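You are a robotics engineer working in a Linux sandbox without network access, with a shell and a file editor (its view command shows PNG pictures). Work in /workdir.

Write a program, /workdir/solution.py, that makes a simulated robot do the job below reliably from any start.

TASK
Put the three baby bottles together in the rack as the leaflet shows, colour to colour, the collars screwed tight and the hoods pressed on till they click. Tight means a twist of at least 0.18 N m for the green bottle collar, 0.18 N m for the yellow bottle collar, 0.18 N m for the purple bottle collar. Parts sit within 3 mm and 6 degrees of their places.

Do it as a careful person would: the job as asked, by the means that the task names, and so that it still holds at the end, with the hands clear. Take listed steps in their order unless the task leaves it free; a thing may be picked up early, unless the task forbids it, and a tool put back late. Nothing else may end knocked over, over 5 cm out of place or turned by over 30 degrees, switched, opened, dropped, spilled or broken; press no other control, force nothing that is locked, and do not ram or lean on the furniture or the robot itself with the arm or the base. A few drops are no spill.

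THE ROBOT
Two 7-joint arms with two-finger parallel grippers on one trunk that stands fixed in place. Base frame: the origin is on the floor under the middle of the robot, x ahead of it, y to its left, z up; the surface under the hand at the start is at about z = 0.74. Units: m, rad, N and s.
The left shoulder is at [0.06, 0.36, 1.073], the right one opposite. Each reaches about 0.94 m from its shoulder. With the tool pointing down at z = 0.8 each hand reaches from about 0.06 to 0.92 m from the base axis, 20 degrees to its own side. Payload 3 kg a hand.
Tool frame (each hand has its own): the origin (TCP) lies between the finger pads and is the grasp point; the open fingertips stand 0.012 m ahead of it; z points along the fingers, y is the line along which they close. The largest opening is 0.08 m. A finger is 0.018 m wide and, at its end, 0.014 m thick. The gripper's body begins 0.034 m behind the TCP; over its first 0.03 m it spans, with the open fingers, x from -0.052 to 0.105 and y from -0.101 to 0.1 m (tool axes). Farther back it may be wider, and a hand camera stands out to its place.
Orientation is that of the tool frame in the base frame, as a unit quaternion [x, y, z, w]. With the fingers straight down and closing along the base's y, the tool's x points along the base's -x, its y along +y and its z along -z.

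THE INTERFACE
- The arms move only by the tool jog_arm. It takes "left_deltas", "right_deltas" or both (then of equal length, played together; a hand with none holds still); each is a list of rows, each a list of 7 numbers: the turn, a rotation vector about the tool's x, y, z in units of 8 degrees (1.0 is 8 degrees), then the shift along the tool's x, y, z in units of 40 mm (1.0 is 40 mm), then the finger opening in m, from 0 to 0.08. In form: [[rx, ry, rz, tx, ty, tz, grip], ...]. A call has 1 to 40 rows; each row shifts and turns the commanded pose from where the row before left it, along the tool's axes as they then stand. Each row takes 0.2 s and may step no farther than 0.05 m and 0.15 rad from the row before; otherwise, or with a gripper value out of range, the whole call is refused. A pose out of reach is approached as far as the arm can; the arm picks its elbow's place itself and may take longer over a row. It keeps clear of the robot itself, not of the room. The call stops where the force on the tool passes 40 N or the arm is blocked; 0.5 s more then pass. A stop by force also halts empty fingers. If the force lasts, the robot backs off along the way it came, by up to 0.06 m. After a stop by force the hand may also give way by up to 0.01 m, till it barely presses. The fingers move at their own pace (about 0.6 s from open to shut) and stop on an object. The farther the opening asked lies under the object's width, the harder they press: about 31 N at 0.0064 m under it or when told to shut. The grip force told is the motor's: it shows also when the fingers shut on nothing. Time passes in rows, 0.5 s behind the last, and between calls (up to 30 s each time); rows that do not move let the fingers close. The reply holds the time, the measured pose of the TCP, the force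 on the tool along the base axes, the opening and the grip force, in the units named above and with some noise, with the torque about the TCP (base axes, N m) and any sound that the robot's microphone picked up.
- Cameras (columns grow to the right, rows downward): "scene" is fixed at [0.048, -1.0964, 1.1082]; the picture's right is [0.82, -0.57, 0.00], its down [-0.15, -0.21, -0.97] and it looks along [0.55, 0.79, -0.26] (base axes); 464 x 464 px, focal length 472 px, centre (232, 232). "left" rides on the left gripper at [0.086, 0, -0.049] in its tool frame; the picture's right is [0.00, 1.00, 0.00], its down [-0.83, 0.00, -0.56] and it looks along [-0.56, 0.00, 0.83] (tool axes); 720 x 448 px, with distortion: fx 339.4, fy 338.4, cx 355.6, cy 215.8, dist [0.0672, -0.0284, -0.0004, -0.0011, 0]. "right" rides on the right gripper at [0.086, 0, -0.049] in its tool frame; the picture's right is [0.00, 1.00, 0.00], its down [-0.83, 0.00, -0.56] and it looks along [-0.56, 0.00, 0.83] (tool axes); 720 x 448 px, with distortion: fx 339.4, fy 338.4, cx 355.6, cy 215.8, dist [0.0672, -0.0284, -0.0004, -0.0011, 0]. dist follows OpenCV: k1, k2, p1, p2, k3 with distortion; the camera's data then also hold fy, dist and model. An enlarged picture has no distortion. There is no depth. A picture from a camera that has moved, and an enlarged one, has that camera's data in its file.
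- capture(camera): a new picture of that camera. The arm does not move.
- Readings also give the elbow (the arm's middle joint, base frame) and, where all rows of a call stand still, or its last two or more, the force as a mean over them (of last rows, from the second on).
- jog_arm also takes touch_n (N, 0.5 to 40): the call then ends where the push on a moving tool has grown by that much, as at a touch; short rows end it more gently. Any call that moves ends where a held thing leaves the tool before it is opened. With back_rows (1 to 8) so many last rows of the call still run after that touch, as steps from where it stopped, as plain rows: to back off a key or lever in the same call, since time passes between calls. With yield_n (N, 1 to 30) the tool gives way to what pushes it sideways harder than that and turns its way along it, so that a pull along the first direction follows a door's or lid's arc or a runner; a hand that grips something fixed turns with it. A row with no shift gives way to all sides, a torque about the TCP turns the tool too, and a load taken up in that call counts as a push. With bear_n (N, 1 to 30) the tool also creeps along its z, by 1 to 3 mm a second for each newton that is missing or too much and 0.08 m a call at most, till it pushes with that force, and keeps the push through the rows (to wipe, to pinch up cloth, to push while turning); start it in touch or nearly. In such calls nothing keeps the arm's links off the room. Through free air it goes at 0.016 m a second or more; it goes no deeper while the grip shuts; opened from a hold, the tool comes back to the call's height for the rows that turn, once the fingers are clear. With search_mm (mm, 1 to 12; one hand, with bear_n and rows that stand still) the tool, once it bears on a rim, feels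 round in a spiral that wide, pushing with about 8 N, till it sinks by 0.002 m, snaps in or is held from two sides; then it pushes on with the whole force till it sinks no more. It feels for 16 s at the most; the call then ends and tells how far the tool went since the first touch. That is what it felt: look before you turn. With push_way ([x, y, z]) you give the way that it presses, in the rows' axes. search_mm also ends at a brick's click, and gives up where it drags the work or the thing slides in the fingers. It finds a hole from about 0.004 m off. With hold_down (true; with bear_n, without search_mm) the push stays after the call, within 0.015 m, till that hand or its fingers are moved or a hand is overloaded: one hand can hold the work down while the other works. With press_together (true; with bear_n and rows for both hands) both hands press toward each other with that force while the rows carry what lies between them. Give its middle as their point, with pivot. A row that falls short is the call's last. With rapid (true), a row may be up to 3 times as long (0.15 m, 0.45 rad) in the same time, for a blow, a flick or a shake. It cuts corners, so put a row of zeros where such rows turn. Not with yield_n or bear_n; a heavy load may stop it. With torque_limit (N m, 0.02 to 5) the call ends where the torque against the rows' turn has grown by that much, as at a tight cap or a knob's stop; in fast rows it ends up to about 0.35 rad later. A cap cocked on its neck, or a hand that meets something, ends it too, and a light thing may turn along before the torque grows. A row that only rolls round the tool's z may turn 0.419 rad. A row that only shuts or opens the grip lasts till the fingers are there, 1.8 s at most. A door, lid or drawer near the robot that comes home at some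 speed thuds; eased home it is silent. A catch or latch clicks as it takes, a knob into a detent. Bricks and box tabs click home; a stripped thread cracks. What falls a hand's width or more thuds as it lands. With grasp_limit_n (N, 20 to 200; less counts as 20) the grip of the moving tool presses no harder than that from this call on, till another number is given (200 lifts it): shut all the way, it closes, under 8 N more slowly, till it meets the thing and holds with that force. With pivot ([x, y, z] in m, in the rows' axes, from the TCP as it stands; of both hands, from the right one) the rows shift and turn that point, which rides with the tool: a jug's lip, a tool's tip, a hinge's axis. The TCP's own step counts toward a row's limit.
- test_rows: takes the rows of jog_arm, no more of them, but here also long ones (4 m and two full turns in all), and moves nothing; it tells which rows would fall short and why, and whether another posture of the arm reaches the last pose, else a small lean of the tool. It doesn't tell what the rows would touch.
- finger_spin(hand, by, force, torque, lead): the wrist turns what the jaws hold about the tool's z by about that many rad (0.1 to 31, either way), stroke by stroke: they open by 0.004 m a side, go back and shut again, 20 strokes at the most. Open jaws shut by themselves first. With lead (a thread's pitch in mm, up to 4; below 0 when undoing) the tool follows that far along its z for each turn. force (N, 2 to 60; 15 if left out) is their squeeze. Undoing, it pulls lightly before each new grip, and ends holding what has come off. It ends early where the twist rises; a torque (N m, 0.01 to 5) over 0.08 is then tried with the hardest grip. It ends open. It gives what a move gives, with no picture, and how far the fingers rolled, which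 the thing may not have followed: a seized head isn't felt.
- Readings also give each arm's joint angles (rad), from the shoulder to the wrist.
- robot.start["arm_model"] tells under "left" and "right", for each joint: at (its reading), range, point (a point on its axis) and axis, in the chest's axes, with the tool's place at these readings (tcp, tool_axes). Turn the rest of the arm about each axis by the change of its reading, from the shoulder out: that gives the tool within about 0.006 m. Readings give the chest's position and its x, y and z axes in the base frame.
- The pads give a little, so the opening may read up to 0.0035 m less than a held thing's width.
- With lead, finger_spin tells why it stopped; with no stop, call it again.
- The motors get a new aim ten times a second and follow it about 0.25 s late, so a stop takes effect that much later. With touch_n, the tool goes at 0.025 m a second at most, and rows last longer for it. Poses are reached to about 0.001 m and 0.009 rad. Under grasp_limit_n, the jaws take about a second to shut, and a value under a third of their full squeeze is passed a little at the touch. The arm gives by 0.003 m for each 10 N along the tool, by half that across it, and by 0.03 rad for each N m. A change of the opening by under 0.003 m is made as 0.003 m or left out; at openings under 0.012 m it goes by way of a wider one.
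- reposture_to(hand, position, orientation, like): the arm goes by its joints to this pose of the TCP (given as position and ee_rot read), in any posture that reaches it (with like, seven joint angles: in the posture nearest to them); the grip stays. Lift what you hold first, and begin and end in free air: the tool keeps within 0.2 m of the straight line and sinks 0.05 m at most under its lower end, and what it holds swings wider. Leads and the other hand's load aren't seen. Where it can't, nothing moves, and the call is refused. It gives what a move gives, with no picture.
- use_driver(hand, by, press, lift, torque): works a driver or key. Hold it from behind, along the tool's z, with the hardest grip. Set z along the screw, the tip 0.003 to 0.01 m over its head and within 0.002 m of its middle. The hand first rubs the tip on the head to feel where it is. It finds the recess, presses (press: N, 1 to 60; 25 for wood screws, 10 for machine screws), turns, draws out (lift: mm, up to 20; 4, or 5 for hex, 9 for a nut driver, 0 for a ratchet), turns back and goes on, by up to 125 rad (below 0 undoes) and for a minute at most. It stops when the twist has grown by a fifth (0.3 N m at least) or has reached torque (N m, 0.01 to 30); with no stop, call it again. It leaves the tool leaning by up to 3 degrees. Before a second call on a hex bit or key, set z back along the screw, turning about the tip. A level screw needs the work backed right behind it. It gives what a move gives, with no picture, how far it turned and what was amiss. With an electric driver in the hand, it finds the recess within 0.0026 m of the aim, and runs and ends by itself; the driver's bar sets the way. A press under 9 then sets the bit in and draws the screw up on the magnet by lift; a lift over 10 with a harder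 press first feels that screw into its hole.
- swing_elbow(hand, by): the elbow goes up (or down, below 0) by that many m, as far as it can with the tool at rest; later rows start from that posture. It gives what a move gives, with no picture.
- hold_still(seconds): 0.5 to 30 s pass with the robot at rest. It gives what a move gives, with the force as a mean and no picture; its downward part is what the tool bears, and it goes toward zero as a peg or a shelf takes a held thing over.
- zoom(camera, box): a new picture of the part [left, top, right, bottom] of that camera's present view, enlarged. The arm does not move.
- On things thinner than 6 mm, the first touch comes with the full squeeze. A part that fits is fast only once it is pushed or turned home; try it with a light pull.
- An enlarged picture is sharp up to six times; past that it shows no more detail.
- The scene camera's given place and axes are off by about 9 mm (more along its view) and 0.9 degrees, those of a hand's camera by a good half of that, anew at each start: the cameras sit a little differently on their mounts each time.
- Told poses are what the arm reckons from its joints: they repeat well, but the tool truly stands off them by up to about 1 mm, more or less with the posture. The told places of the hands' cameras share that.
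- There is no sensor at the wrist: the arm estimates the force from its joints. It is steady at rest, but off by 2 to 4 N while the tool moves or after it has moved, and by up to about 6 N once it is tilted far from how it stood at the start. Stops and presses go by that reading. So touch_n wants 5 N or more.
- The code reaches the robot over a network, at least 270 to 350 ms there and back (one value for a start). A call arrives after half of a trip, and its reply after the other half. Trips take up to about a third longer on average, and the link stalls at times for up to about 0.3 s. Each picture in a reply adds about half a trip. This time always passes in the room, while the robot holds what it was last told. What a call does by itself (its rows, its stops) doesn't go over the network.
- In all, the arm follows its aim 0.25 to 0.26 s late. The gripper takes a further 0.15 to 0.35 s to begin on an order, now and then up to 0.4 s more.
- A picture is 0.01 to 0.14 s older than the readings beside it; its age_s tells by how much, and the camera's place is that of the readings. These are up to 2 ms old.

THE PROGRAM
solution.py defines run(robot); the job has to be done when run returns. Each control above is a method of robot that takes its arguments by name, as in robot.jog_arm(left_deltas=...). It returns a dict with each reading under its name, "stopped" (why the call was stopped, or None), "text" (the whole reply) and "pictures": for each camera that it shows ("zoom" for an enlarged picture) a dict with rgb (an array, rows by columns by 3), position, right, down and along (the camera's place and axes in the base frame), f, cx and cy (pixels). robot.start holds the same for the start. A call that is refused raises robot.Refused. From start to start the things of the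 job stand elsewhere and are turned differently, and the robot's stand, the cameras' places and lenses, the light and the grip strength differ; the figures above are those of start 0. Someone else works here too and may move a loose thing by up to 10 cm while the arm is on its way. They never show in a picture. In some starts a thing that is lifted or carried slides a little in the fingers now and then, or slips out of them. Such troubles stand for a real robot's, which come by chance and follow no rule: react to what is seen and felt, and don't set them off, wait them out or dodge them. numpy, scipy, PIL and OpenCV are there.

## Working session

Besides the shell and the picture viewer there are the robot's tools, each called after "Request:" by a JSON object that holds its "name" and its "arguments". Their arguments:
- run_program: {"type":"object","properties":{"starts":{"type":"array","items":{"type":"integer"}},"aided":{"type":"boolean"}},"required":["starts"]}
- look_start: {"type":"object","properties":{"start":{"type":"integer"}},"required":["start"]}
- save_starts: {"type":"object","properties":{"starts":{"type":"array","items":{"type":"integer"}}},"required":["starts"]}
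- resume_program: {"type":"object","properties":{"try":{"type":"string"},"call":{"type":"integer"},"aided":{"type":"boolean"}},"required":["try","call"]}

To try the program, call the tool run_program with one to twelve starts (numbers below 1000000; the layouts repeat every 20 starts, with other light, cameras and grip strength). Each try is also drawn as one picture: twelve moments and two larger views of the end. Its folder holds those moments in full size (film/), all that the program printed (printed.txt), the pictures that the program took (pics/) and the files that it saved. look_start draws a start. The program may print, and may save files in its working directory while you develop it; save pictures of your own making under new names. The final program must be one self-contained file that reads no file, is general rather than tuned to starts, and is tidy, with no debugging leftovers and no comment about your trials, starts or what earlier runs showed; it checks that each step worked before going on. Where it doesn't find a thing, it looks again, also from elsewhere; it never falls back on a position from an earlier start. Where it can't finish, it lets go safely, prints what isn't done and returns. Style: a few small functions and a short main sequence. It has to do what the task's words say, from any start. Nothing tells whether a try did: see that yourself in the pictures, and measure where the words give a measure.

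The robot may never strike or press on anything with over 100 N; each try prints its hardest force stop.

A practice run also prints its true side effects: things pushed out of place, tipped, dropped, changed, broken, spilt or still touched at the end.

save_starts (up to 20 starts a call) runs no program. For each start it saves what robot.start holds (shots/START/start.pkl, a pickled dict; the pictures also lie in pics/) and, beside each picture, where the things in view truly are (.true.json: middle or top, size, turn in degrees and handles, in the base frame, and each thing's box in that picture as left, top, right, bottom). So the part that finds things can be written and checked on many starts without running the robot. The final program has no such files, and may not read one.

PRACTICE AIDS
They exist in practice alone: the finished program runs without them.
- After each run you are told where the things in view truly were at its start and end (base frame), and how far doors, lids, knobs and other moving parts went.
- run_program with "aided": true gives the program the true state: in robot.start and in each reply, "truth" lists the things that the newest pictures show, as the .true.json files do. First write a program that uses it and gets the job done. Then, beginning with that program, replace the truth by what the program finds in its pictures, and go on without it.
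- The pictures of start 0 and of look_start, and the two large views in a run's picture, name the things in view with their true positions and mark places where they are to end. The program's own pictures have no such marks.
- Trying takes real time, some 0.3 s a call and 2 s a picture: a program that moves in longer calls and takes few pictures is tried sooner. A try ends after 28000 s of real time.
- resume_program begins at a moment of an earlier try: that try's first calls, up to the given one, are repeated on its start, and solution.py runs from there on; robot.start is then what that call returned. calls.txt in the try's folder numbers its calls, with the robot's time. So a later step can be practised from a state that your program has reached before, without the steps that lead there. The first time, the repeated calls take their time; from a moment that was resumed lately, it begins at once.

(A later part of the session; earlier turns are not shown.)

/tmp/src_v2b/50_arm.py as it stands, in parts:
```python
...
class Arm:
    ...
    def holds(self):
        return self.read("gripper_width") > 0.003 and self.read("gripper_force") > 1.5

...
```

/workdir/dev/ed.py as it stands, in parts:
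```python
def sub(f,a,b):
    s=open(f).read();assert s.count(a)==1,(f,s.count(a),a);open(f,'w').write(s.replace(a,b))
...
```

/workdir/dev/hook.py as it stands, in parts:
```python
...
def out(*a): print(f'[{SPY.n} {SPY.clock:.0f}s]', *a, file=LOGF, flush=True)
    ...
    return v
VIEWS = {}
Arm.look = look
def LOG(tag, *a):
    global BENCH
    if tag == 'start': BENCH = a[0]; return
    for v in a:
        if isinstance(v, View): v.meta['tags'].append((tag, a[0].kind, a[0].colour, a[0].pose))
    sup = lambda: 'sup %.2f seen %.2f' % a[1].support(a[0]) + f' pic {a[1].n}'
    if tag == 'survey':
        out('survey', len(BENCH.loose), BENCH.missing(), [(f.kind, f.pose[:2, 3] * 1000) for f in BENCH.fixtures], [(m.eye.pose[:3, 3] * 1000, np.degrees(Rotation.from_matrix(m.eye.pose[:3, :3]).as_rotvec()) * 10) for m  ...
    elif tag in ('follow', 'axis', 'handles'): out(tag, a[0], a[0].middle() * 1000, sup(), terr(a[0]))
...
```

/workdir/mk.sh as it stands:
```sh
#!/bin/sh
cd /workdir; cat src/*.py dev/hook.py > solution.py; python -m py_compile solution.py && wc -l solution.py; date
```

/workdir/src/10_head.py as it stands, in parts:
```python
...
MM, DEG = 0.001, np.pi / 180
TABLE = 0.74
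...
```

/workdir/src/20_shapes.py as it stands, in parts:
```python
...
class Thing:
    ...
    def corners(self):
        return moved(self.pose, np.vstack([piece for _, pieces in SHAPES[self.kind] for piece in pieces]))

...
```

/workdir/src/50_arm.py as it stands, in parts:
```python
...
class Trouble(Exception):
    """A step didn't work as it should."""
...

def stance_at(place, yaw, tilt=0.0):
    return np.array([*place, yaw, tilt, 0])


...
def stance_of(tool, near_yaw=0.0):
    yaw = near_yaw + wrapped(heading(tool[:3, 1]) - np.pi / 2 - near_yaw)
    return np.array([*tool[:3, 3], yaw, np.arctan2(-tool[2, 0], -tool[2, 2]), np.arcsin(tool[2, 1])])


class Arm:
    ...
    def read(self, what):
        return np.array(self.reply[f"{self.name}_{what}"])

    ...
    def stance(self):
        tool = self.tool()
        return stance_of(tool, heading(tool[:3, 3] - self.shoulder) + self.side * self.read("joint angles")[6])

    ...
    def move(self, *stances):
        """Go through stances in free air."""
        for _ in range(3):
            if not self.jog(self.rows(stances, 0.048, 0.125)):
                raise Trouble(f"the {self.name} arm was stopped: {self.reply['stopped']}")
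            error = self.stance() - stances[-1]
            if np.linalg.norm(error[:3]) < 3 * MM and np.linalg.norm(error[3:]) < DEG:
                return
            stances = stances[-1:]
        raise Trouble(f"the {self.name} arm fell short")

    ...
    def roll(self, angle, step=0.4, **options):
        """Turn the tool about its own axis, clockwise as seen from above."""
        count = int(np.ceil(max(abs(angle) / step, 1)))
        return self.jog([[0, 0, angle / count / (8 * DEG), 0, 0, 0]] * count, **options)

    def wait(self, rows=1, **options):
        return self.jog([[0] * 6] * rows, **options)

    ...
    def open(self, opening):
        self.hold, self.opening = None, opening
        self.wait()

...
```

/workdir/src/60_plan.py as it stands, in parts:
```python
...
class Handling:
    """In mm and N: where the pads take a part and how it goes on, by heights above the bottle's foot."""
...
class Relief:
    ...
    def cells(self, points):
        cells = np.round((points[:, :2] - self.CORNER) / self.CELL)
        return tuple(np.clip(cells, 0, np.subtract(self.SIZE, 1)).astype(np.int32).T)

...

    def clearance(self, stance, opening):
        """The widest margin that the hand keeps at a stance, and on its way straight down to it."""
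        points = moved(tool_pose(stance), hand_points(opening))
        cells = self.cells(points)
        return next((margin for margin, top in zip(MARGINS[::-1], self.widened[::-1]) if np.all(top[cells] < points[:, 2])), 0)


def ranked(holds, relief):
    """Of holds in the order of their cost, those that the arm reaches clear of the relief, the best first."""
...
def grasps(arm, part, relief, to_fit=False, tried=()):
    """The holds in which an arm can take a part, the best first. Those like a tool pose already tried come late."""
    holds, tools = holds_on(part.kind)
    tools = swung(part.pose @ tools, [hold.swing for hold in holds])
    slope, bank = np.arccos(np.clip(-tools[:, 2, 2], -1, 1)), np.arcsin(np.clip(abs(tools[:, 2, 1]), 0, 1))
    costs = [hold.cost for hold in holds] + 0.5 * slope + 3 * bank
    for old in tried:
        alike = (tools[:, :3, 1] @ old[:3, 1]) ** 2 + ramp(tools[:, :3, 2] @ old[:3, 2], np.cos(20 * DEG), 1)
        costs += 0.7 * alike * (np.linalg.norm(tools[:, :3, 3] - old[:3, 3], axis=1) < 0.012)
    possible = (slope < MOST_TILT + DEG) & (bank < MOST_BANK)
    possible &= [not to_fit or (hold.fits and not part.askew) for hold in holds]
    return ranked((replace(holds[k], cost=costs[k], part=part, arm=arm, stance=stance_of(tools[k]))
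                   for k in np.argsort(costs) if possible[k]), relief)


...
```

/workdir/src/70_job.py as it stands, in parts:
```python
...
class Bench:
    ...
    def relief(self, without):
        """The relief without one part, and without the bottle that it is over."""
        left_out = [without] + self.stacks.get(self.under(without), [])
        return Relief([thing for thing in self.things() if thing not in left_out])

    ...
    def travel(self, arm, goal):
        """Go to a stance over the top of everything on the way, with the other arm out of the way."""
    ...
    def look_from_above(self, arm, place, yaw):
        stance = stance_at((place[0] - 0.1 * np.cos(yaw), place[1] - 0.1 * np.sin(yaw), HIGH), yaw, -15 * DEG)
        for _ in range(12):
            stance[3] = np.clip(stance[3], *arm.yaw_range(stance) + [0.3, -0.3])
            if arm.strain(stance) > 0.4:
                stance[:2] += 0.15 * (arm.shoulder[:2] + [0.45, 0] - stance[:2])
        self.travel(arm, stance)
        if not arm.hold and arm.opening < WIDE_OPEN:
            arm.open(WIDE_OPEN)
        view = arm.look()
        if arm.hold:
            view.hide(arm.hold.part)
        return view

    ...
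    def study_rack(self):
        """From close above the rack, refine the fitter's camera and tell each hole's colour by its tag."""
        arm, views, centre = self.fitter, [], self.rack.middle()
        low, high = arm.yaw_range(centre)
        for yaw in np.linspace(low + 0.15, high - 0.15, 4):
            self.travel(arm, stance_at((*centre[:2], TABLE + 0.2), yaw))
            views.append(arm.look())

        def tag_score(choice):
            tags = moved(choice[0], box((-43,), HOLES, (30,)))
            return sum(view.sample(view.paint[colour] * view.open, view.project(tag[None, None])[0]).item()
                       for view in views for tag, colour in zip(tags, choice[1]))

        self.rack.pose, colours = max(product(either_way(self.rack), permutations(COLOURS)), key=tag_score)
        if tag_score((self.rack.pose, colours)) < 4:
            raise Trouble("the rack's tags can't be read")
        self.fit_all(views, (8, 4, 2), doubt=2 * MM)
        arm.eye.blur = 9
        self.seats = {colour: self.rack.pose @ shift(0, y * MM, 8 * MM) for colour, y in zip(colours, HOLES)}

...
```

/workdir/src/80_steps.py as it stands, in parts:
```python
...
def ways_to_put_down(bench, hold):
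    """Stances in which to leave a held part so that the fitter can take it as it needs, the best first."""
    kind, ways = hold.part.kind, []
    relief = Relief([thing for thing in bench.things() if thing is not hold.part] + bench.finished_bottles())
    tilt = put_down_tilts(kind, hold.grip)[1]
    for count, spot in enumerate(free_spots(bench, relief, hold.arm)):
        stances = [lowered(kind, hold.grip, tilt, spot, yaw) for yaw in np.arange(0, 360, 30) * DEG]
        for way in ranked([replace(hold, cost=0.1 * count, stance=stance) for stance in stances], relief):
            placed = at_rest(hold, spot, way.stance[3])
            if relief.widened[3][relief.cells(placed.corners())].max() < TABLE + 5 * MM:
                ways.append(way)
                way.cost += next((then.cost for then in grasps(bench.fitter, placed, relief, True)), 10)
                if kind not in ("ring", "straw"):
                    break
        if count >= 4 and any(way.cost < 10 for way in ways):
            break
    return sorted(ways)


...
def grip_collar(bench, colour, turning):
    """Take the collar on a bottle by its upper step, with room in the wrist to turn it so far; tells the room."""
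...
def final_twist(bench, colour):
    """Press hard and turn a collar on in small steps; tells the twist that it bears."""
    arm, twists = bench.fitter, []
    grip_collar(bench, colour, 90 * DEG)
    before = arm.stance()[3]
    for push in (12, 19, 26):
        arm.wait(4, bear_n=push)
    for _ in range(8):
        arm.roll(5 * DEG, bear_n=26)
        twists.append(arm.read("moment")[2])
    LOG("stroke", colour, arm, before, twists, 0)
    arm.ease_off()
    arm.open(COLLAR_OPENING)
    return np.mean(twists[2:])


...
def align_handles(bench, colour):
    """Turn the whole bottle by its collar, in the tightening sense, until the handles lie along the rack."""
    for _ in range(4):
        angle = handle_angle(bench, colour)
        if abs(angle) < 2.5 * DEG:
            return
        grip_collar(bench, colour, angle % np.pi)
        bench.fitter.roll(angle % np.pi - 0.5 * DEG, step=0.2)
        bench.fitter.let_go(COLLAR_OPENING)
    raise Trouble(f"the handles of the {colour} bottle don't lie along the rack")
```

```bash
cd /workdir && grep -h "picked beige" runs/026_*/log.txt | awk '{print $NF}' | sort -n | tr '\n' ' '; echo; grep -h "picked beige" runs/029_*/log.txt | awk '{print $NF}' | tr '\n' ' '; echo; grep -c "left the tool" runs/026_*/log.txt | tr '\n' ' '; echo; grep -n "def shut" -A8 /tmp/src_v2b/50_arm.py; grep -n "teat" /tmp/src_v2b/60_plan.py | head; sed -n 144,166p runs/029_start64/log.txt | cut -c1-220; sed -n 122,132p runs/029_start71/log.txt | cut -c1-220;  sed -n 146,176p runs/029_start71/log.txt | cut -c1-200
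```

```text
22.6 22.6 22.6 22.7 22.8 23.0 23.0 23.0 23.0 23.1 23.1 23.2 23.2 23.3 23.3 23.4 23.4 23.4 23.5 23.6 23.6 23.6 23.7 23.7 23.7 23.8 23.9 24.1 
18.5 18.9 21.5 21.1 19.2 18.5 20.7 21.1 23.0 23.4 23.0 23.4 23.0 23.4 
runs/026_start41/log.txt:0 runs/026_start44/log.txt:0 runs/026_start46/log.txt:0 runs/026_start47/log.txt:2 runs/026_start49/log.txt:0 runs/026_start51/log.txt:1 runs/026_start52/log.txt:2 runs/026_start53/log.txt:0 runs/026_start56/log.txt:0 runs/026_start57/log.txt:0 runs/026_start58/log.txt:1 runs/026_start59/log.txt:1 
125:    def shut(self, opening=0.0, squeeze=200):
126-        """Close the jaws; tells how wide they stay, in mm."""
127-        self.opening = opening
128-        self.wait(grasp_limit_n=squeeze)
129-        return float(self.read("gripper_width")) / MM
130-
131-    def open(self, opening):
132-        self.load, self.opening = None, opening
133-        self.wait()
21:            "teat": Handling(13, (20, 30), 52, 0, 131, 120, soft=28.8, closing=22),
[470 874s] depth [-0.2 -0.4  0.1] F [-1.7 -0.9  6.1]
[474 878s] inspect green collar off [-1.  -0.1  0. ] sup 0.42 seen 0.99 pic 474 err [-0.1 -0.5 -0. ] tilt 0.0/0
[480 896s] stroke green turned 305 [] left 4.5 [691.3 -74.7 882.1] [-1.4 -0.1 12.1] w 42.2
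[489 914s] stroke green turned 305 [] left 1.9 [692.3 -75.  879.8] [-1.6 -0.8 12.7] w 41.4
[498 931s] stroke green turned 304 [] left 0.0 [692.3 -74.4 876.5] [-2.9  1.  13.4] w 41.1
[514 951s]   STOP stopped in row 1 (right hand): the force on the tool passed its limit at 40 N (the readings are from after the stop) [] {'bear_n': 26} [0.6934, -0.0735, 0.8757] [-0.6, -1.1, 3.7] 0.0411
[516 953s] stroke green turned 37 [-20. -10.  -6.  -5. -16. -22.  -2.  -6.] left 0.0 [693.6 -73.8 874.6] [-6.6 -4.  19.9] w 41.1
[526 972s] stroke green turned 304 [] left 0.0 [693.2 -75.2 874.4] [-1.  -0.7 17.8] w 41.1
[541 991s]   STOP stopped in row 1 (right hand): the force on the tool passed its limit at 40 N (the readings are from after the stop) [] {'bear_n': 26} [0.6935, -0.0732, 0.8761] [-2.1, 0.5, 6.5] 0.0411
[545 995s] stroke green turned 38 [25. 10. 19.  0. 20. 40. 33. 38.] left 0.0 [693.7 -73.2 874.4] [-7.7 -2.4 23.8] w 41.1
[555 1012s] stroke green turned 304 [] left 0.0 [693.5 -74.2 874.3] [-1.8  1.3 19.4] w 41.1
[566 1027s]   STOP stopped in row 4 (right hand): the force on the tool passed its limit at 40 N (the readings are from after the stop) [] {'bear_n': 26} [0.6936, -0.0738, 0.8763] [-0.8, -0.8, 5.1] 0.0411
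[574 1035s] stroke green turned 39 [ 2. 44. 38. 38. 27. 44. 46. 33.] left 0.0 [694.6 -73.7 874.5] [-6.9 -2.5 25.6] w 41.1
[579 1041s] aim beige teat off [2.7 2.  0. ] sup 0.95 seen 0.99 pic 579 err [-0.3  0.6 -0. ] tilt 0.0/0 | load 
[579 1041s] handles green ring [695.  -72.3 827. ] sup 0.62 seen 1.00 pic 579 err [-0.   0.7 -0. ] tilt 0.0/0 yaw 86.5/87.0
[588 1059s] aim beige teat off [0.2 0.2 0. ] sup 0.85 seen 0.99 pic 588 err [-0.   0.8 -0. ] tilt 0.0/0 | load 
[588 1059s] handles green ring [693.4 -74.8 827. ] sup 0.50 seen 1.00 pic 588 err [ 0.4  0.2 -0. ] tilt 0.0/0 yaw 91.8/-88.0
[591 1064s] follow yellow collar [ 453.8 -289.8  750. ] sup 1.00 seen 0.99 pic 591 err [-0.2  0.2  0. ] tilt 0.0/0
[595 1071s] picked yellow collar  right [ 453.6 -290.2  756.8] [-37.3   0.1   0.1] slant 0 open 66 cost 0.4 w 47.0
[600 1077s] grip yellow collar [ 0.   0.  -0.2] lean -0.0 sup 0.99/1.00 pic 600 err [-0.2  0.3 -0. ] tilt 0.5/0 | before err [-0.2  0.3 -0.2] tilt 0.5/0 [14.9  0.4 -0.4]
[600 1077s] aim beige teat off [1.1 0.5 0. ] sup 0.87 seen 0.80 pic 600 err [0.5 0.5 0. ] tilt 0.0/0 | load err [-0.2  0.3 -0.2] tilt 0.5/0
[603 1082s] entry [ 0.2  0.2 -4.5] F [-0.3  0.8  1.1]
[604 1091s] depth [-1.  -0.3 -0.2] F [-2.1 -0.4  8.9]
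[389 758s] inspect green collar off [-0.5 -0.2  0. ] sup 0.38 seen 0.99 pic 389 err [-0.9 -0.6  0. ] tilt 0.0/0
[395 778s] stroke green turned 305 [] left 4.5 [592.  -25.4 882.4] [ 0.3 -0.1 12.4] w 41.9
[404 796s] stroke green turned 304 [] left 1.9 [591.7 -25.3 879.9] [-1.5 -2.2 14.2] w 41.0
[413 814s] stroke green turned 305 [] left 0.0 [591.9 -25.  876.5] [-3.4 -3.4 15.3] w 41.0
[431 837s] stroke green turned 39 [ 9.  8. 17.  7. 10. 22. 32. 39.] left 0.0 [592.5 -23.7 874.5] [-1.7 -1.4 24.5] w 41.0
[441 857s] stroke green turned 305 [] left 0.0 [591.7 -24.4 876.5] [-2.8 -3.  17. ] w 41.9
[455 876s]   STOP stopped in row 1 (right hand): the force on the tool passed its limit at 42 N (the readings are from after the stop) [] {'bear_n': 26} [0.5931, -0.0233, 0.8757] [-0.5, -2.4, 4.6] 0.0419
[458 880s]   STOP stopped in row 1 (right hand): the force on the tool passed its limit at 40 N (the readings are from after the stop) [] {'bear_n': 26} [0.5951, -0.0241, 0.8759] [-0.4, -3.3, 6.5] 0.041
[460 882s] stroke green turned 37 [24. 18.  1. 25. 16. 10. 30. 62.] left 0.0 [595.8 -24.3 874.7] [-6.5 -7.9 22.9] w 41.0
[470 901s] stroke green turned 305 [] left 0.0 [592.5 -25.4 874.4] [ 0.7 -3.1 18.2] w 41.0
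[489 926s] stroke green turned 39 [25. 40. 33. 55. 53. 36. 17. 38.] left 0.0 [591.8 -23.4 874.3] [-4.9 -3.2 25.6] w 41.0
[518 962s]   test right hand would fall short: row 2 (row 2: the arm would meet the robot's body; short by 0.054 m and 0.0 rad; another posture of the arm reaches the last pose)
[519 962s]   test right hand would fall short: row 2 (row 2: the arm would meet the robot's body; short by 0.054 m and 0.0 rad; another posture of the arm reaches the last pose)
[520 962s]   test right hand would fall short: row 7 (row 7: the arm would meet the robot's body; short by 0.053 m and 0.0 rad; another posture of the arm reaches the last pose)
[521 962s]   test right hand would fall short: row 7 (row 7: the arm would meet the robot's body; short by 0.053 m and 0.0 rad; another posture of the arm reaches the last pose)
[522 962s]   test right hand would fall short: row 7 (row 7: the arm would meet the robot's body; short by 0.109 m and 0.0 rad; another posture of the arm reaches the last pose)
[523 962s]   test right hand would fall short: row 4 (row 4: the arm would meet the robot's body; short by 0.054 m and 0.0 rad; another posture of the arm reaches the last pose)
[524 962s]   test right hand would fall short: row 3 (row 3: joint 4 at its end (1 is at the shoulder); short by 0.053 m and 0.0 rad; another posture of the arm reaches the last pose)
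[525 962s]   test right hand would fall short: row 4 (row 4: the arm would meet the robot's body; short by 0.1 m and 0.0 rad; another posture of the arm reaches the last pose)
[529 978s] follow yellow collar [ 348.9 -334.5  750. ] sup 1.00 seen 0.99 pic 529 err [-0.1  0.5  0. ] tilt 0.0/0
[533 986s] picked yellow collar  right [ 349.2 -333.6  757.2] [ 52.8 -19.8  -0.1] slant -20 open 66 cost 1.1 w 47.0
[537 993s]   STOP stopped in row 8 (right hand): touch [] {'touch_n': 6} [0.4194, -0.1184, 0.7574] [-2.4, -0.5, 1.0] 0.0467
[537 993s] passed yellow collar  right [ 419.4 -118.4  757.4] [ 90.  -19.7   0.3] slant -20 open 66 cost 1.1 w 46.7
[540 996s] follow yellow collar [ 420.  -121.1  750. ] sup 0.99 seen 0.99 pic 540 err [ 0.  -0.1  0. ] tilt 0.0/0
[543 999s] follow yellow collar [ 420.1 -121.6  750. ] sup 0.99 seen 0.99 pic 543 err [ 0.1 -0.6  0. ] tilt 0.0/0
[547 1007s] picked yellow collar  right [ 420.4 -121.5  757.2] [82.5 -0.2 -0.2] slant 0 open 66 cost 0.4 w 46.1
[552 1014s] grip yellow collar [ 0.   0.  -0.1] lean 0.0 sup 0.98/1.00 pic 552 err [-1.1 -0.5  0. ] tilt 0.2/0 | before err [-1.1 -0.5 -0.1] tilt 0.2/0 [15.4 -0.3  0. ]
[552 1014s] aim beige teat off [0.5 0.5 0. ] sup 0.90 seen 0.81 pic 552 err [ 0.4 -0.1  0. ] tilt 0.0/0 | load err [-1.1 -0.5 -0.1] tilt 0.2/0
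[555 1020s] entry [-0.4  0.6 -3. ] F [-0.6 -0.5  1.3]
[556 1028s]   STOP stopped in row 37 (right hand): touch [] {'touch_n': 10} [0.5908, -0.1493, 0.876] [0.5, -1.4, 2.1] 0.0461
[556 1028s] depth [ 0.7 -0.9  0.2] F [ 0.5 -1.4  2.1]
[559 1032s] inspect yellow collar off [-1.4  0.5  0. ] sup 0.42 seen 0.99 pic 559 err [ 0.  -0.7  0. ] tilt 0.0/0
[565 1051s] stroke yellow turned 300 [] left 4.5 [ 590.2 -149.8  882.2] [-0.2  0.7  6.5] w 41.0
[573 1070s] stroke yellow turned 300 [] left 2.0 [ 590.8 -151.8  879.9] [ 2.8 -0.5  8. ] w 41.0
[581 1087s] stroke yellow turned 299 [] left 0.0 [ 591.8 -149.5  877.3] [ 0.3 -0.3  9.9] w 41.0
[599 1111s] stroke yellow turned 39 [11. -7.  9. -2. 31. 39. 39. 35.] left 0.0 [ 591.5 -147.7  874.4] [-3.2 -1.5 25.5] w 41.6
[608 1129s] stroke yellow turned 298 [] left 0.0 [ 591.  -148.8  874.8] [ 0.4 -0.6 11.4] w 41.0
[626 1152s] stroke yellow turned 39 [53. 42. 42. 23. 52. 34. 56. 52.] left 0.0 [ 591.7 -148.9  874.3] [-2.1 -4.4 26.9] w 42.2
[631 1158s] aim beige teat off [0.1 1.1 0. ] sup 0.87 seen 0.99 pic 631 err [-0.5 -0.7  0. ] tilt 0.0/0 | load 
[631 1158s] handles yellow ring [ 591.5 -148.8  827. ] sup 0.62 seen 1.00 pic 631 err [-0.5 -0.8  0. ] tilt 0.0/0 yaw 54.3/54.0
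[640 1176s] aim beige teat off [ 0.8 -1.   0. ] sup 0.78 seen 0.99 pic 640 err [0.3 0.3 0. ] tilt 0.0/0 | load 
[640 1176s] handles yellow ring [ 590.8 -150.8  827. ] sup 0.51 seen 1.00 pic 640 err [-0.2 -0.8  0. ] tilt 0.0/0 yaw 93.8/-86.0
```

```bash
cd /workdir && python - <<'E'
exec(open('dev/ed.py').read())
f='src/50_arm.py'
sub(f,'''def stance_at(''','''class FellShort(Trouble):
    """An arm didn't get all the way."""


def stance_at(''')
sub(f,'raise Trouble(f"the {self.name} arm fell short")','raise FellShort(f"the {self.name} arm fell short")')
sub(f,'''        self.opening = opening
        self.wait(grasp_limit_n=squeeze)
''','''        if opening:
            self.open(opening + 7 * MM)
        self.opening = opening
        if not self.wait(grasp_limit_n=squeeze):
            self.wait()
''')
f='src/60_plan.py'
sub(f,'Handling(13, (20, 30)','Handling(13, (18, 30)')
sub(f,'''    def clearance(self''','''    def has_room(self, thing):
        """Whether a thing on the table stays well clear of all else."""
        return self.widened[3][self.cells(thing.corners())].max() < TABLE + 5 * MM

    def clearance(self''')
sub(f,'''    return ranked((replace(holds[k], cost=costs[k], part=part, arm=arm, stance=stance_of(tools[k]))
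                   for k in np.argsort(costs) if possible[k]), relief)
''','''    roomy = (k for k in np.argsort(costs)
             if possible[k] and (not holds[k].swing or relief.has_room(replace(part, pose=tools[k] @ holds[k].grip))))
    return ranked((replace(holds[k], cost=costs[k], part=part, arm=arm, stance=stance_of(tools[k])) for k in roomy), relief)
''')
f='src/70_job.py'
sub(f,'''        self.travel(arm, stance)
        if not arm.hold''','''        with suppress(FellShort):
            self.travel(arm, stance)
        if not arm.hold''')
sub(f,'''            self.travel(arm, stance_at((*centre[:2], TABLE + 0.2), yaw))
''','''            with suppress(FellShort):
                self.travel(arm, stance_at((*centre[:2], TABLE + 0.2), yaw))
''')
f='src/80_steps.py'
sub(f,"relief.widened[3][relief.cells(placed.corners())].max() < TABLE + 5 * MM","relief.has_room(placed)")
sub(f,'''    grip_collar(bench, colour, 90 * DEG)
    before = arm.stance()[3]
    for push in (12, 19, 26):
        arm.wait(4, bear_n=push)
    for _ in range(8):
        arm.roll(5 * DEG, bear_n=26)
        twists.append(arm.read("moment")[2])
''','''    grip_collar(bench, colour, 100 * DEG)
    before = arm.stance()[3]
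    for push in (12, 18):
        arm.wait(4, bear_n=push)
    arm.roll(50 * DEG, step=0.1, bear_n=22)
    for _ in range(7):
        arm.roll(5 * DEG, bear_n=22)
        twists.append(arm.read("moment")[2])
''')
sub(f,"np.mean(twists[2:])","np.mean(twists)")
sub(f,"grip_collar(bench, colour, angle % np.pi)","grip_collar(bench, colour, angle % np.pi + 40 * DEG)")
sub('dev/hook.py',"VIEWS = {}\n","""VIEWS = {}
_move = Arm.move
def move(arm, *stances):
    try: _move(arm, *stances)
    except Trouble as t:
        if not isinstance(t, Dropped): out('  SHORT', arm.name, 'goal', stances[-1][:3] * 1000, np.degrees(stances[-1][3:]), 'at', arm.stance()[:3] * 1000, np.degrees(arm.stance()[3:]), arm.reply[arm.name + '_joint angles'], arm.reply['text'][:300].replace('\\n', ' | '))
        raise
Arm.move = move
""")
E
python dev/dry.py 026_start57 024_start42 | uniq; ./mk.sh
```

```text
026_start57 l:ring[18, 40, 0]s40o72c25$2.0->[0.62, -0.08]t40/40 r:straw[22, 32, 0]s-50o48c25$2.5=>[105, -50, 0]s-50o48c25$0.5 r:straw[-98, -16, 0]s-95o18c6$3.4->[0.62, -0.58]t-14/-15 r:straw[21, 11, -7]s90w-35o36c3$6.0->[0.62, -0.58]t10/10 l:co> [6.0, 6.0, 6.0] 12s
024_start42 l:bo> l:bo> l:ri> r:straw[55, 0, 0]s80o36c25$1.5->[0.46, -0.04]t0/0 r:straw[90, -4, 0]s75o48c10$1.7->[0.46, -0.04]t-5/-5 r:straw[91, 10, 0]s90o36c6$3.0->[0.46, -0.04]t10/10 r:collar[15, 0, 0]s0o56c6$1.8=>[30, 0, 0]s0o56c25$0.3 [6.0, 6.0, 6.0] 25s
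1617 solution.py
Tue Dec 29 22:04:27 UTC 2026
```

```bash
cd /workdir && grep -E "(picked|passed|follow|grip|inspect) blue" runs/029_start71/log.txt | cut -c1-200; tail -1 runs/029_start*/log.txt; free -m
```

```text
[203 413s] follow blue straw [ 688.3 -431.1  774.9] sup 0.99 seen 0.81 pic 203 err [ 0.3 -0.1 -1.1] tilt 47.1/47
[207 420s] picked blue straw ASKEW right [ 649.4 -437.8  812.5] [186.1   2.7  -2.3] slant 50 open 48 cost 1.3 w 10.9
[213 440s] passed blue straw ASKEW right [ 513.2 -626.3  761.7] [-119.9  -30.1    0. ] slant 50 open 48 cost 1.3 w 10.9
[216 443s] follow blue straw [ 538.7 -579.8  752.1] sup 0.98 seen 0.97 pic 216 err [-0.3 -0.8  0.1] tilt 80.1/80
[219 446s] follow blue straw [ 538.7 -579.9  752. ] sup 0.99 seen 1.00 pic 219 err [-0.3 -0.9  0. ] tilt 79.2/80
[223 454s] picked blue straw  right [ 513.8 -628.   762.1] [-117.3  -29.6    0.1] slant 50 open 48 cost 1.1 w 10.6
[237 480s] inspect blue straw off [ 1.2 -0.1  0. ] sup 0.47 seen 0.66 pic 237 err [ 1.2 -1.1  0. ] tilt 0.0/0
[243 495s] follow blue straw [ 452.6 -321.5  751.9] sup 1.00 seen 1.00 pic 243 err [-0.4 -0.5 -0.1] tilt 80.8/80
[247 503s] picked blue straw  right [ 447.3 -321.3  760.5] [-2.4 -0.9  0.2] slant 80 open 36 cost 1.3 w 5.8
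[251 514s] passed blue straw  right [ 540.2 -574.2  760.9] [-90.2  -0.2   0.1] slant 80 open 36 cost 1.3 w 5.8
[254 517s] follow blue straw [ 540.6 -579.2  751.9] sup 1.00 seen 1.00 pic 254 err [-0.4 -0.2 -0.1] tilt 80.8/80
[258 521s] follow blue straw [ 540.8 -579.   751.6] sup 0.99 seen 1.00 pic 258 err [-0.2 -0.  -0.4] tilt 79.8/80
[262 528s] picked blue straw  right [ 541.2 -632.8  761.3] [-88.6 -34.9   7.4] slant 45 open 24 cost 2.0 w 10.6
[268 538s] grip blue straw [ 0.7 -0.   0.6] lean -1.0 sup 0.95/1.00 pic 268 err [ 1.3 -0.2 -1.1] tilt 1.0/1 | before err [ 1.  -0.  -0.1] tilt 0.3/1 [-29.9  44.7  -0.2]
[276 552s] inspect blue straw off [-1.3  0.4  0. ] sup 0.44 seen 0.71 pic 276 err [-1.4  0.5  0. ] tilt 0.0/0
[281 563s] follow blue straw [ 434.1 -604.2  751.9] sup 1.00 seen 0.75 pic 281 err [ 0.1 -1.2 -0.1] tilt 80.7/80
[285 572s] picked blue straw  right [ 422.5 -554.3  760.4] [102.8  -5.9   0. ] slant 75 open 48 cost 1.5 w 10.6
[289 583s] passed blue straw  right [ 525.  -626.   760.2] [-29.7  -5.4  -0.1] slant 75 open 48 cost 1.5 w 10.6
[292 587s] follow blue straw [ 480.2 -601.2  752.2] sup 1.00 seen 0.71 pic 292 err [-0.8 -0.2  0.2] tilt 81.1/80
[295 590s] follow blue straw [ 480.6 -601.2  751.8] sup 0.94 seen 0.99 pic 295 err [-0.4 -0.2 -0.2] tilt 80.1/80
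[299 598s] picked blue straw  right [ 526.9 -628.5  761.2] [-30.5 -40.5  -0. ] slant 40 open 48 cost 0.9 w 10.9
[304 606s] grip blue straw [0.8 0.  0.3] lean 0.1 sup 1.00/1.00 pic 304 err [ 0.3 -0.8 -0.2] tilt 0.3/0 | before err [ 0.6 -0.5  0.6] tilt 0.3/0 [44.8 39.6 -0.3]
[312 620s] inspect blue straw off [-0.5 -1.4  0. ] sup 0.45 seen 0.78 pic 312 err [-0.5 -1.2  0. ] tilt 0.0/0
               total        used        free      shared  buff/cache   available
Mem:            3984         365        3545          13         306        3619
Swap:              0           0           0tail: option used in invalid context -- 1
```

Request:
{"name": "run_program", "arguments": {"starts": [68,70,74,75,79,97,84,62], "aided": true}}

```text
start 68: the program ran to its end; ended at 1415 s after 801 calls; force stops 0; side effects: none; picture: runs/030_start68/film.png
truly, at the start (base frame, m): green banded baby bottle middle [0.574, 0.15, 0.799], turned 159.0 degrees; green handle ring middle [0.795, 0.126, 0.765], turned -162.0 degrees; vent straw middle [0.749, -0.575, 0.752], turned 69.0 degrees; bottle teat middle [0.535, -0.315, 0.759], turned 77.0 degrees; yellow banded baby bottle middle [0.697, 0.245, 0.799], turned -15.0 degrees; yellow handle ring middle [0.585, 0.295, 0.765], turned -125.0 degrees; vent straw middle [0.47, -0.505, 0.752], turned -155.0 degrees; bottle teat middle [0.532, -0.095, 0.759], turned 159.0 degrees; purple banded baby bottle middle [0.856, 0.269, 0.799], turned -21.0 degrees; purple handle ring middle [0.463, 0.245, 0.765], turned -109.0 degrees; vent straw middle [0.705, -0.666, 0.752], turned -95.0 degrees; bottle teat middle [0.441, -0.031, 0.759], turned 41.0 degrees; green bottle collar middle [0.541, -0.593, 0.75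], turned -80.0 degrees; green bottle hood middle [0.613, -0.394, 0.764], turned -118.0 degrees; yellow bottle collar middle [0.531, -0.221, 0.75], turned 117.0 degrees; yellow bottle hood middle [0.834, -0.48, 0.764], turned 118.0 degrees
truly, at the end (base frame, m): green banded baby bottle middle [0.691, -0.023, 0.807], turned -57.0 degrees; green handle ring middle [0.692, -0.023, 0.827], turned 90.0 degrees; vent straw middle [0.691, -0.273, 0.83], turned -70.0 degrees; bottle teat middle [0.69, -0.273, 0.887], turned -121.0 degrees; yellow banded baby bottle middle [0.692, -0.148, 0.807], turned 172.0 degrees; yellow handle ring middle [0.692, -0.148, 0.827], turned 90.0 degrees; vent straw middle [0.692, -0.023, 0.83], turned -153.0 degrees; bottle teat middle [0.692, -0.023, 0.887], turned -77.0 degrees; purple banded baby bottle middle [0.691, -0.273, 0.807], turned 162.0 degrees; purple handle ring middle [0.691, -0.274, 0.827], turned 90.0 degrees; vent straw middle [0.692, -0.149, 0.83], turned -139.0 degrees; bottle teat middle [0.692, -0.149, 0.887], turned -178.0 degrees; green bottle collar middle [0.691, -0.023, 0.862], turned -35.0 degrees; green bottle hood middle [0.691, -0.023, 0.888], turned -135.0 degrees; yellow bottle collar middle [0.692, -0.148, 0.862], turned 85.0 degrees; yellow bottle hood middle [0.692, -0.148, 0.888], turned 49.0 degrees
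Trouble: the blue straw can't be brought to the rack in this hold
Trouble: the blue straw left the fingers
Trouble: the beige teat isn't where it was
Trouble: the beige teat isn't where it was

start 70: the program ran to its end; ended at 1269 s after 670 calls; force stops 0; side effects: none; picture: runs/030_start70/film.png
truly, at the start (base frame, m): green banded baby bottle middle [0.681, 0.052, 0.799], turned 117.0 degrees; green handle ring middle [0.479, -0.026, 0.765], turned -103.0 degrees; vent straw middle [0.543, -0.412, 0.752], turned -15.0 degrees; bottle teat middle [0.4, -0.19, 0.759], turned 73.0 degrees; yellow banded baby bottle middle [0.863, 0.129, 0.799], turned 107.0 degrees; yellow handle ring middle [0.72, 0.297, 0.765], turned 116.0 degrees; vent straw middle [0.408, -0.574, 0.752], turned 58.0 degrees; bottle teat middle [0.551, -0.097, 0.759], turned 175.0 degrees; purple banded baby bottle middle [0.607, 0.151, 0.799], turned -65.0 degrees; purple handle ring middle [0.488, 0.102, 0.765], turned 3.0 degrees; vent straw middle [0.446, -0.672, 0.752], turned 96.0 degrees; bottle teat middle [0.552, -0.345, 0.759], turned 91.0 degrees; green bottle collar middle [0.442, -0.262, 0.75], turned 8.0 degrees; green bottle hood middle [0.519, -0.518, 0.764], turned -1.0 degrees; yellow bottle collar middle [0.453, -0.124, 0.75], turned -2.0 degrees; yellow bottle hood middle [0.529, -0.596, 0.764], turned -89.0 degrees
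truly, at the end (base frame, m): green banded baby bottle middle [0.643, -0.073, 0.807], turned -38.0 degrees; green handle ring middle [0.644, -0.073, 0.827], turned 90.0 degrees; vent straw middle [0.641, -0.323, 0.83], turned 72.0 degrees; yellow banded baby bottle middle [0.642, -0.199, 0.807], turned -61.0 degrees; yellow handle ring middle [0.642, -0.2, 0.827], turned 90.0 degrees; vent straw middle [0.642, -0.199, 0.83], turned -72.0 degrees; bottle teat middle [0.642, -0.199, 0.887], turned -20.0 degrees; purple banded baby bottle middle [0.641, -0.323, 0.807], turned 93.0 degrees; purple handle ring middle [0.642, -0.324, 0.827], turned -90.0 degrees; vent straw middle [0.644, -0.074, 0.83], turned -139.0 degrees; bottle teat middle [0.641, -0.323, 0.887], turned -92.0 degrees; green bottle collar middle [0.643, -0.073, 0.862], turned 95.0 degrees; green bottle hood middle [0.643, -0.073, 0.888], turned 89.0 degrees; yellow bottle collar middle [0.642, -0.199, 0.862], turned -53.0 degrees; yellow bottle hood middle [0.642, -0.199, 0.888], turned -58.0 degrees; purple bottle collar middle [0.641, -0.323, 0.862], turned 102.0 degrees
Trouble: the blue straw left the fingers

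start 74: the program ran to its end; ended at 1461 s after 803 calls; force stops 0; side effects: none; picture: runs/030_start74/film.png
truly, at the start (base frame, m): green banded baby bottle middle [0.759, 0.375, 0.799], turned 176.0 degrees; green handle ring middle [0.497, 0.07, 0.765], turned -64.0 degrees; vent straw middle [0.488, -0.223, 0.752], turned 48.0 degrees; bottle teat middle [0.634, 0.092, 0.759], turned -71.0 degrees; yellow banded baby bottle middle [0.56, 0.198, 0.799], turned -154.0 degrees; yellow handle ring middle [0.565, 0.315, 0.765], turned 121.0 degrees; vent straw middle [0.655, -0.589, 0.752], turned -94.0 degrees; bottle teat middle [0.604, -0.327, 0.759], turned 39.0 degrees; purple banded baby bottle middle [0.916, 0.293, 0.799], turned 95.0 degrees; purple handle ring middle [0.738, 0.229, 0.765], turned 160.0 degrees; vent straw middle [0.637, -0.256, 0.752], turned -81.0 degrees; bottle teat middle [0.538, -0.328, 0.759], turned -69.0 degrees; green bottle collar middle [0.594, -0.111, 0.75], turned 47.0 degrees; green bottle hood middle [0.669, -0.489, 0.764], turned -26.0 degrees; yellow bottle collar middle [0.515, -0.059, 0.75], turned -175.0 degrees; yellow bottle hood middle [0.515, -0.503, 0.764], turned -9.0 degrees
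truly, at the end (base frame, m): green banded baby bottle middle [0.742, 0.025, 0.807], turned 4.0 degrees; green handle ring middle [0.743, 0.024, 0.827], turned 90.0 degrees; vent straw middle [0.742, 0.026, 0.83], turned -96.0 degrees; bottle teat middle [0.741, -0.099, 0.887], turned 104.0 degrees; yellow banded baby bottle middle [0.742, -0.099, 0.807], turned -16.0 degrees; yellow handle ring middle [0.742, -0.099, 0.827], turned 90.0 degrees; vent straw middle [0.741, -0.099, 0.83], turned 8.0 degrees; bottle teat middle [0.742, 0.025, 0.887], turned -179.0 degrees; purple banded baby bottle middle [0.743, -0.224, 0.807], turned -126.0 degrees; purple handle ring middle [0.743, -0.225, 0.827], turned -89.0 degrees; vent straw middle [0.743, -0.224, 0.83], turned -83.0 degrees; bottle teat middle [0.744, -0.224, 0.887], turned 62.0 degrees; green bottle collar middle [0.742, 0.025, 0.862], turned 76.0 degrees; green bottle hood middle [0.742, 0.025, 0.888], turned 20.0 degrees; yellow bottle collar middle [0.742, -0.099, 0.862], turned -154.0 degrees; yellow bottle hood middle [0.742, -0.099, 0.888], turned 79.0 degrees
Trouble: the purple ring clings to a finger
Trouble: the purple ring clings to a finger
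Trouble: the purple ring clings to a finger
Trouble: the purple ring clings to a finger
Trouble: the purple ring clings to a finger
Trouble: the purple ring clings to a finger
Trouble: the purple ring clings to a finger
Trouble: the purple ring clings to a finger
Trouble: the purple ring clings to a finger

start 75: the program ran to its end; ended at 1280 s after 710 calls; force stops 0; side effects: none; picture: runs/030_start75/film.png
truly, at the start (base frame, m): green banded baby bottle middle [0.713, 0.147, 0.799], turned 32.0 degrees; green handle ring middle [0.461, -0.014, 0.765], turned -13.0 degrees; vent straw middle [0.752, -0.662, 0.752], turned -32.0 degrees; bottle teat middle [0.533, -0.11, 0.759], turned -103.0 degrees; yellow banded baby bottle middle [0.673, -0.007, 0.799], turned -127.0 degrees; yellow handle ring middle [0.481, 0.192, 0.765], turned -16.0 degrees; vent straw middle [0.628, -0.659, 0.752], turned 46.0 degrees; bottle teat middle [0.536, -0.22, 0.759], turned -168.0 degrees; purple banded baby bottle middle [0.63, 0.275, 0.799], turned -146.0 degrees; purple handle ring middle [0.521, 0.074, 0.765], turned 12.0 degrees; vent straw middle [0.518, -0.517, 0.752], turned -86.0 degrees; bottle teat middle [0.476, -0.41, 0.759], turned 60.0 degrees; green bottle collar middle [0.481, -0.31, 0.75], turned -62.0 degrees; green bottle hood middle [0.547, -0.619, 0.764], turned 30.0 degrees; yellow bottle collar middle [0.449, -0.141, 0.75], turned -121.0 degrees; yellow bottle hood middle [0.433, -0.653, 0.764], turned -89.0 degrees
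truly, at the end (base frame, m): green banded baby bottle middle [0.642, -0.124, 0.807], turned -149.0 degrees; green handle ring middle [0.643, -0.124, 0.827], turned -90.0 degrees; vent straw middle [0.642, -0.124, 0.83], turned 162.0 degrees; bottle teat middle [0.642, -0.249, 0.887], turned 43.0 degrees; yellow banded baby bottle middle [0.642, -0.249, 0.807], turned 78.0 degrees; yellow handle ring middle [0.642, -0.249, 0.827], turned -89.0 degrees; vent straw middle [0.643, -0.373, 0.83], turned -104.0 degrees; bottle teat middle [0.643, -0.373, 0.887], turned -25.0 degrees; purple banded baby bottle middle [0.643, -0.373, 0.807], turned -144.0 degrees; purple handle ring middle [0.643, -0.374, 0.827], turned 90.0 degrees; vent straw middle [0.642, -0.249, 0.83], turned 4.0 degrees; bottle teat middle [0.642, -0.124, 0.887], turned -160.0 degrees; green bottle collar middle [0.642, -0.124, 0.862], turned 10.0 degrees; green bottle hood middle [0.642, -0.124, 0.888], turned 120.0 degrees; yellow bottle collar middle [0.642, -0.249, 0.862], turned -162.0 degrees; yellow bottle hood middle [0.642, -0.249, 0.888], turned -58.0 degrees

start 79: the program ran to its end; ended at 1622 s after 843 calls; force stops 0; side effects: none; picture: runs/030_start79/film.png
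truly, at the start (base frame, m): green banded baby bottle middle [0.583, 0.102, 0.799], turned -166.0 degrees; green handle ring middle [0.414, 0.084, 0.765], turned -9.0 degrees; vent straw middle [0.663, -0.497, 0.752], turned 100.0 degrees; bottle teat middle [0.332, -0.006, 0.759], turned -25.0 degrees; yellow banded baby bottle middle [0.578, 0.392, 0.799], turned 47.0 degrees; yellow handle ring middle [0.407, 0.248, 0.765], turned -178.0 degrees; vent straw middle [0.326, -0.507, 0.752], turned 77.0 degrees; bottle teat middle [0.617, -0.027, 0.759], turned 172.0 degrees; purple banded baby bottle middle [0.586, 0.241, 0.799], turned 1.0 degrees; purple handle ring middle [0.405, 0.169, 0.765], turned 1.0 degrees; vent straw middle [0.288, -0.467, 0.751], turned 102.0 degrees; bottle teat middle [0.445, -0.323, 0.759], turned -97.0 degrees; green bottle collar middle [0.414, -0.086, 0.75], turned 173.0 degrees; green bottle hood middle [0.363, -0.312, 0.764], turned -99.0 degrees; yellow bottle collar middle [0.307, 0.101, 0.75], turned 85.0 degrees; yellow bottle hood middle [0.449, -0.501, 0.764], turned 55.0 degrees
truly, at the end (base frame, m): green banded baby bottle middle [0.54, -0.023, 0.807], turned -146.0 degrees; green handle ring middle [0.541, -0.023, 0.827], turned 94.0 degrees; vent straw middle [0.54, -0.024, 0.83], turned -157.0 degrees; bottle teat middle [0.54, -0.024, 0.887], turned -68.0 degrees; yellow banded baby bottle middle [0.541, -0.15, 0.807], turned 55.0 degrees; yellow handle ring middle [0.542, -0.15, 0.827], turned 90.0 degrees; vent straw middle [0.541, -0.274, 0.83], turned -164.0 degrees; bottle teat middle [0.541, -0.15, 0.887], turned 72.0 degrees; purple banded baby bottle middle [0.541, -0.274, 0.807], turned 131.0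 degrees; purple handle ring middle [0.541, -0.275, 0.827], turned -89.0 degrees; vent straw middle [0.542, -0.15, 0.83], turned 64.0 degrees; green bottle collar middle [0.38, -0.12, 0.75], turned 90.0 degrees; green bottle hood middle [0.363, -0.312, 0.764], turned -99.0 degrees; yellow bottle collar middle [0.307, 0.101, 0.75], turned 85.0 degrees; yellow bottle hood middle [0.449, -0.501, 0.764], turned 55.0 degrees; purple bottle collar middle [0.541, -0.274, 0.862], turned -72.0 degrees
Trouble: the beige teat doesn't sit in its place
Trouble: the beige teat doesn't sit in its place
Trouble: the beige teat doesn't sit in its place
Trouble: the beige teat doesn't sit in its place
Trouble: the beige teat doesn't sit in its place
Trouble: the beige teat doesn't sit in its place
Trouble: the beige teat doesn't sit in its place
Trouble: the beige teat doesn't sit in its place
Trouble: the beige teat doesn't sit in its place
Trouble: the beige teat doesn't sit in its place
Trouble: the beige teat doesn't sit in its place
Trouble: the beige teat doesn't sit in its place
Trouble: the beige teat doesn't sit in its place
Trouble: the beige teat doesn't sit in its place
Not done: the green bottle, from its teat on
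Not done: the yellow bottle, from its collar on

start 97: the program ran to its end; ended at 1272 s after 677 calls; force stops 0; side effects: none; picture: runs/030_start97/film.png
truly, at the start (base frame, m): green banded baby bottle middle [0.722, 0.079, 0.799], turned -150.0 degrees; green handle ring middle [0.603, 0.0, 0.765], turned 177.0 degrees; vent straw middle [0.704, -0.619, 0.752], turned -178.0 degrees; bottle teat middle [0.49, -0.205, 0.759], turned 50.0 degrees; yellow banded baby bottle middle [0.636, 0.168, 0.799], turned 95.0 degrees; yellow handle ring middle [0.873, 0.096, 0.765], turned -131.0 degrees; vent straw middle [0.862, -0.596, 0.752], turned 140.0 degrees; bottle teat middle [0.611, -0.227, 0.759], turned -53.0 degrees; purple banded baby bottle middle [0.548, 0.239, 0.799], turned -15.0 degrees; purple handle ring middle [0.611, 0.09, 0.765], turned -6.0 degrees; vent straw middle [0.601, -0.637, 0.752], turned -90.0 degrees; bottle teat middle [0.471, -0.409, 0.759], turned 104.0 degrees; green bottle collar middle [0.546, -0.128, 0.75], turned 62.0 degrees; green bottle hood middle [0.535, -0.335, 0.764], turned -20.0 degrees; yellow bottle collar middle [0.776, -0.006, 0.75], turned 18.0 degrees; yellow bottle hood middle [0.665, -0.74, 0.764], turned 105.0 degrees
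truly, at the end (base frame, m): green banded baby bottle middle [0.754, -0.115, 0.812], turned 166.0 degrees; green handle ring middle [0.758, -0.11, 0.831], turned -155.0 degrees; vent straw middle [0.744, -0.248, 0.83], turned -8.0 degrees; yellow banded baby bottle middle [0.744, -0.248, 0.807], turned -128.0 degrees; yellow handle ring middle [0.744, -0.248, 0.827], turned 91.0 degrees; vent straw middle [0.743, -0.373, 0.83], turned -56.0 degrees; bottle teat middle [0.77, -0.099, 0.888], turned -157.0 degrees; purple banded baby bottle middle [0.742, -0.374, 0.807], turned 114.0 degrees; purple handle ring middle [0.742, -0.373, 0.827], turned 91.0 degrees; vent straw middle [0.759, -0.11, 0.834], turned -124.0 degrees; green bottle collar middle [0.765, -0.104, 0.865], turned 162.0 degrees; green bottle hood middle [0.535, -0.335, 0.764], turned -20.0 degrees; yellow bottle collar middle [0.744, -0.248, 0.862], turned 120.0 degrees; yellow bottle hood middle [0.744, -0.248, 0.888], turned 135.0 degrees; purple bottle collar middle [0.742, -0.374, 0.862], turned 121.0 degrees; purple bottle hood middle [0.742, -0.374, 0.888], turned 105.0 degrees
Trouble: the green bottle left the fingers
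Trouble: the blue straw left the fingers
Trouble: the green collar can't be gripped to turn it
Trouble: the jaws didn't get hold of the green collar
Trouble: the yellow collar isn't where it was
Trouble: there is no way to take the green collar
Trouble: there is no way to take the green collar
Trouble: there is no way to take the green collar
Trouble: there is no way to take the green collar
Trouble: there is no way to take the green collar
Trouble: there is no way to take the green collar
Trouble: there is no way to take the green collar
Trouble: there is no way to take the green collar
Trouble: there is no way to take the green collar
Trouble: there is no way to take the green collar
Trouble: there is no way to take the green collar
Not done: the green bottle, from its collar on

start 84: the program ran to its end; ended at 1276 s after 711 calls; force stops 0; side effects: none; picture: runs/030_start84/film.png
truly, at the start (base frame, m): green banded baby bottle middle [0.644, 0.2, 0.799], turned 89.0 degrees; green handle ring middle [0.553, -0.036, 0.765], turned 28.0 degrees; vent straw middle [0.838, -0.487, 0.752], turned 38.0 degrees; bottle teat middle [0.537, 0.09, 0.759], turned 124.0 degrees; yellow banded baby bottle middle [0.668, 0.067, 0.799], turned 0.0 degrees; yellow handle ring middle [0.826, 0.228, 0.765], turned -22.0 degrees; vent straw middle [0.582, -0.697, 0.752], turned 136.0 degrees; bottle teat middle [0.787, -0.009, 0.759], turned -177.0 degrees; purple banded baby bottle middle [0.842, 0.108, 0.799], turned 58.0 degrees; purple handle ring middle [0.535, 0.216, 0.765], turned 57.0 degrees; vent straw middle [0.629, -0.575, 0.752], turned -100.0 degrees; bottle teat middle [0.56, -0.129, 0.759], turned 4.0 degrees; green bottle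 collar middle [0.514, -0.373, 0.75], turned 150.0 degrees; green bottle hood middle [0.511, -0.519, 0.764], turned 99.0 degrees; yellow bottle collar middle [0.454, -0.29, 0.75], turned 170.0 degrees; yellow bottle hood middle [0.687, -0.676, 0.764], turned 99.0 degrees
truly, at the end (base frame, m): green banded baby bottle middle [0.693, -0.073, 0.807], turned -81.0 degrees; green handle ring middle [0.693, -0.073, 0.827], turned -89.0 degrees; vent straw middle [0.692, -0.324, 0.83], turned -104.0 degrees; bottle teat middle [0.691, -0.324, 0.887], turned -99.0 degrees; yellow banded baby bottle middle [0.692, -0.201, 0.807], turned -157.0 degrees; yellow handle ring middle [0.691, -0.201, 0.827], turned -89.0 degrees; vent straw middle [0.691, -0.201, 0.83], turned -18.0 degrees; bottle teat middle [0.692, -0.073, 0.887], turned -7.0 degrees; purple banded baby bottle middle [0.691, -0.323, 0.807], turned -105.0 degrees; purple handle ring middle [0.692, -0.324, 0.827], turned -91.0 degrees; vent straw middle [0.692, -0.073, 0.83], turned -143.0 degrees; bottle teat middle [0.692, -0.201, 0.887], turned 155.0 degrees; green bottle collar middle [0.693, -0.073, 0.862], turned -165.0 degrees; green bottle hood middle [0.693, -0.073, 0.888], turned 131.0 degrees; yellow bottle collar middle [0.692, -0.201, 0.862], turned -90.0 degrees; yellow bottle hood middle [0.692, -0.201, 0.888], turned 131.0 degrees

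start 62: the program ran to its end; ended at 1190 s after 662 calls; force stops 0; side effects: none; picture: runs/030_start62/film.png
truly, at the start (base frame, m): green banded baby bottle middle [0.698, 0.218, 0.799], turned 15.0 degrees; green handle ring middle [0.619, 0.139, 0.765], turned 2.0 degrees; vent straw middle [0.585, -0.271, 0.752], turned 180.0 degrees; bottle teat middle [0.521, -0.26, 0.759], turned -152.0 degrees; yellow banded baby bottle middle [0.435, 0.209, 0.799], turned 171.0 degrees; yellow handle ring middle [0.79, 0.321, 0.765], turned 101.0 degrees; vent straw middle [0.624, -0.392, 0.752], turned 174.0 degrees; bottle teat middle [0.441, -0.365, 0.759], turned -49.0 degrees; purple banded baby bottle middle [0.697, 0.307, 0.799], turned 17.0 degrees; purple handle ring middle [0.55, 0.219, 0.765], turned 8.0 degrees; vent straw middle [0.823, -0.413, 0.752], turned 153.0 degrees; bottle teat middle [0.536, -0.357, 0.759], turned -127.0 degrees; green bottle collar middle [0.593, -0.033, 0.75], turned 9.0 degrees; green bottle hood middle [0.634, -0.494, 0.764], turned 108.0 degrees; yellow bottle collar middle [0.586, 0.043, 0.75], turned -16.0 degrees; yellow bottle hood middle [0.631, -0.576, 0.764], turned -79.0 degrees
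truly, at the end (base frame, m): green banded baby bottle middle [0.693, 0.026, 0.807], turned -157.0 degrees; green handle ring middle [0.693, 0.027, 0.827], turned -90.0 degrees; vent straw middle [0.693, -0.224, 0.83], turned -48.0 degrees; yellow banded baby bottle middle [0.692, -0.099, 0.807], turned -70.0 degrees; yellow handle ring middle [0.693, -0.099, 0.827], turned 92.0 degrees; vent straw middle [0.693, -0.099, 0.83], turned -132.0 degrees; purple banded baby bottle middle [0.692, -0.224, 0.807], turned 175.0 degrees; purple handle ring middle [0.692, -0.224, 0.827], turned -90.0 degrees; vent straw middle [0.693, 0.026, 0.83], turned -62.0 degrees; green bottle collar middle [0.693, 0.026, 0.862], turned 83.0 degrees; green bottle hood middle [0.693, 0.026, 0.888], turned 75.0 degrees; yellow bottle collar middle [0.692, -0.099, 0.862], turned 32.0 degrees; yellow bottle hood middle [0.692, -0.099, 0.888], turned -46.0 degrees; purple bottle collar middle [0.692, -0.224, 0.862], turned -49.0 degrees; purple bottle hood middle [0.692, -0.224, 0.888], turned 118.0 degrees
```

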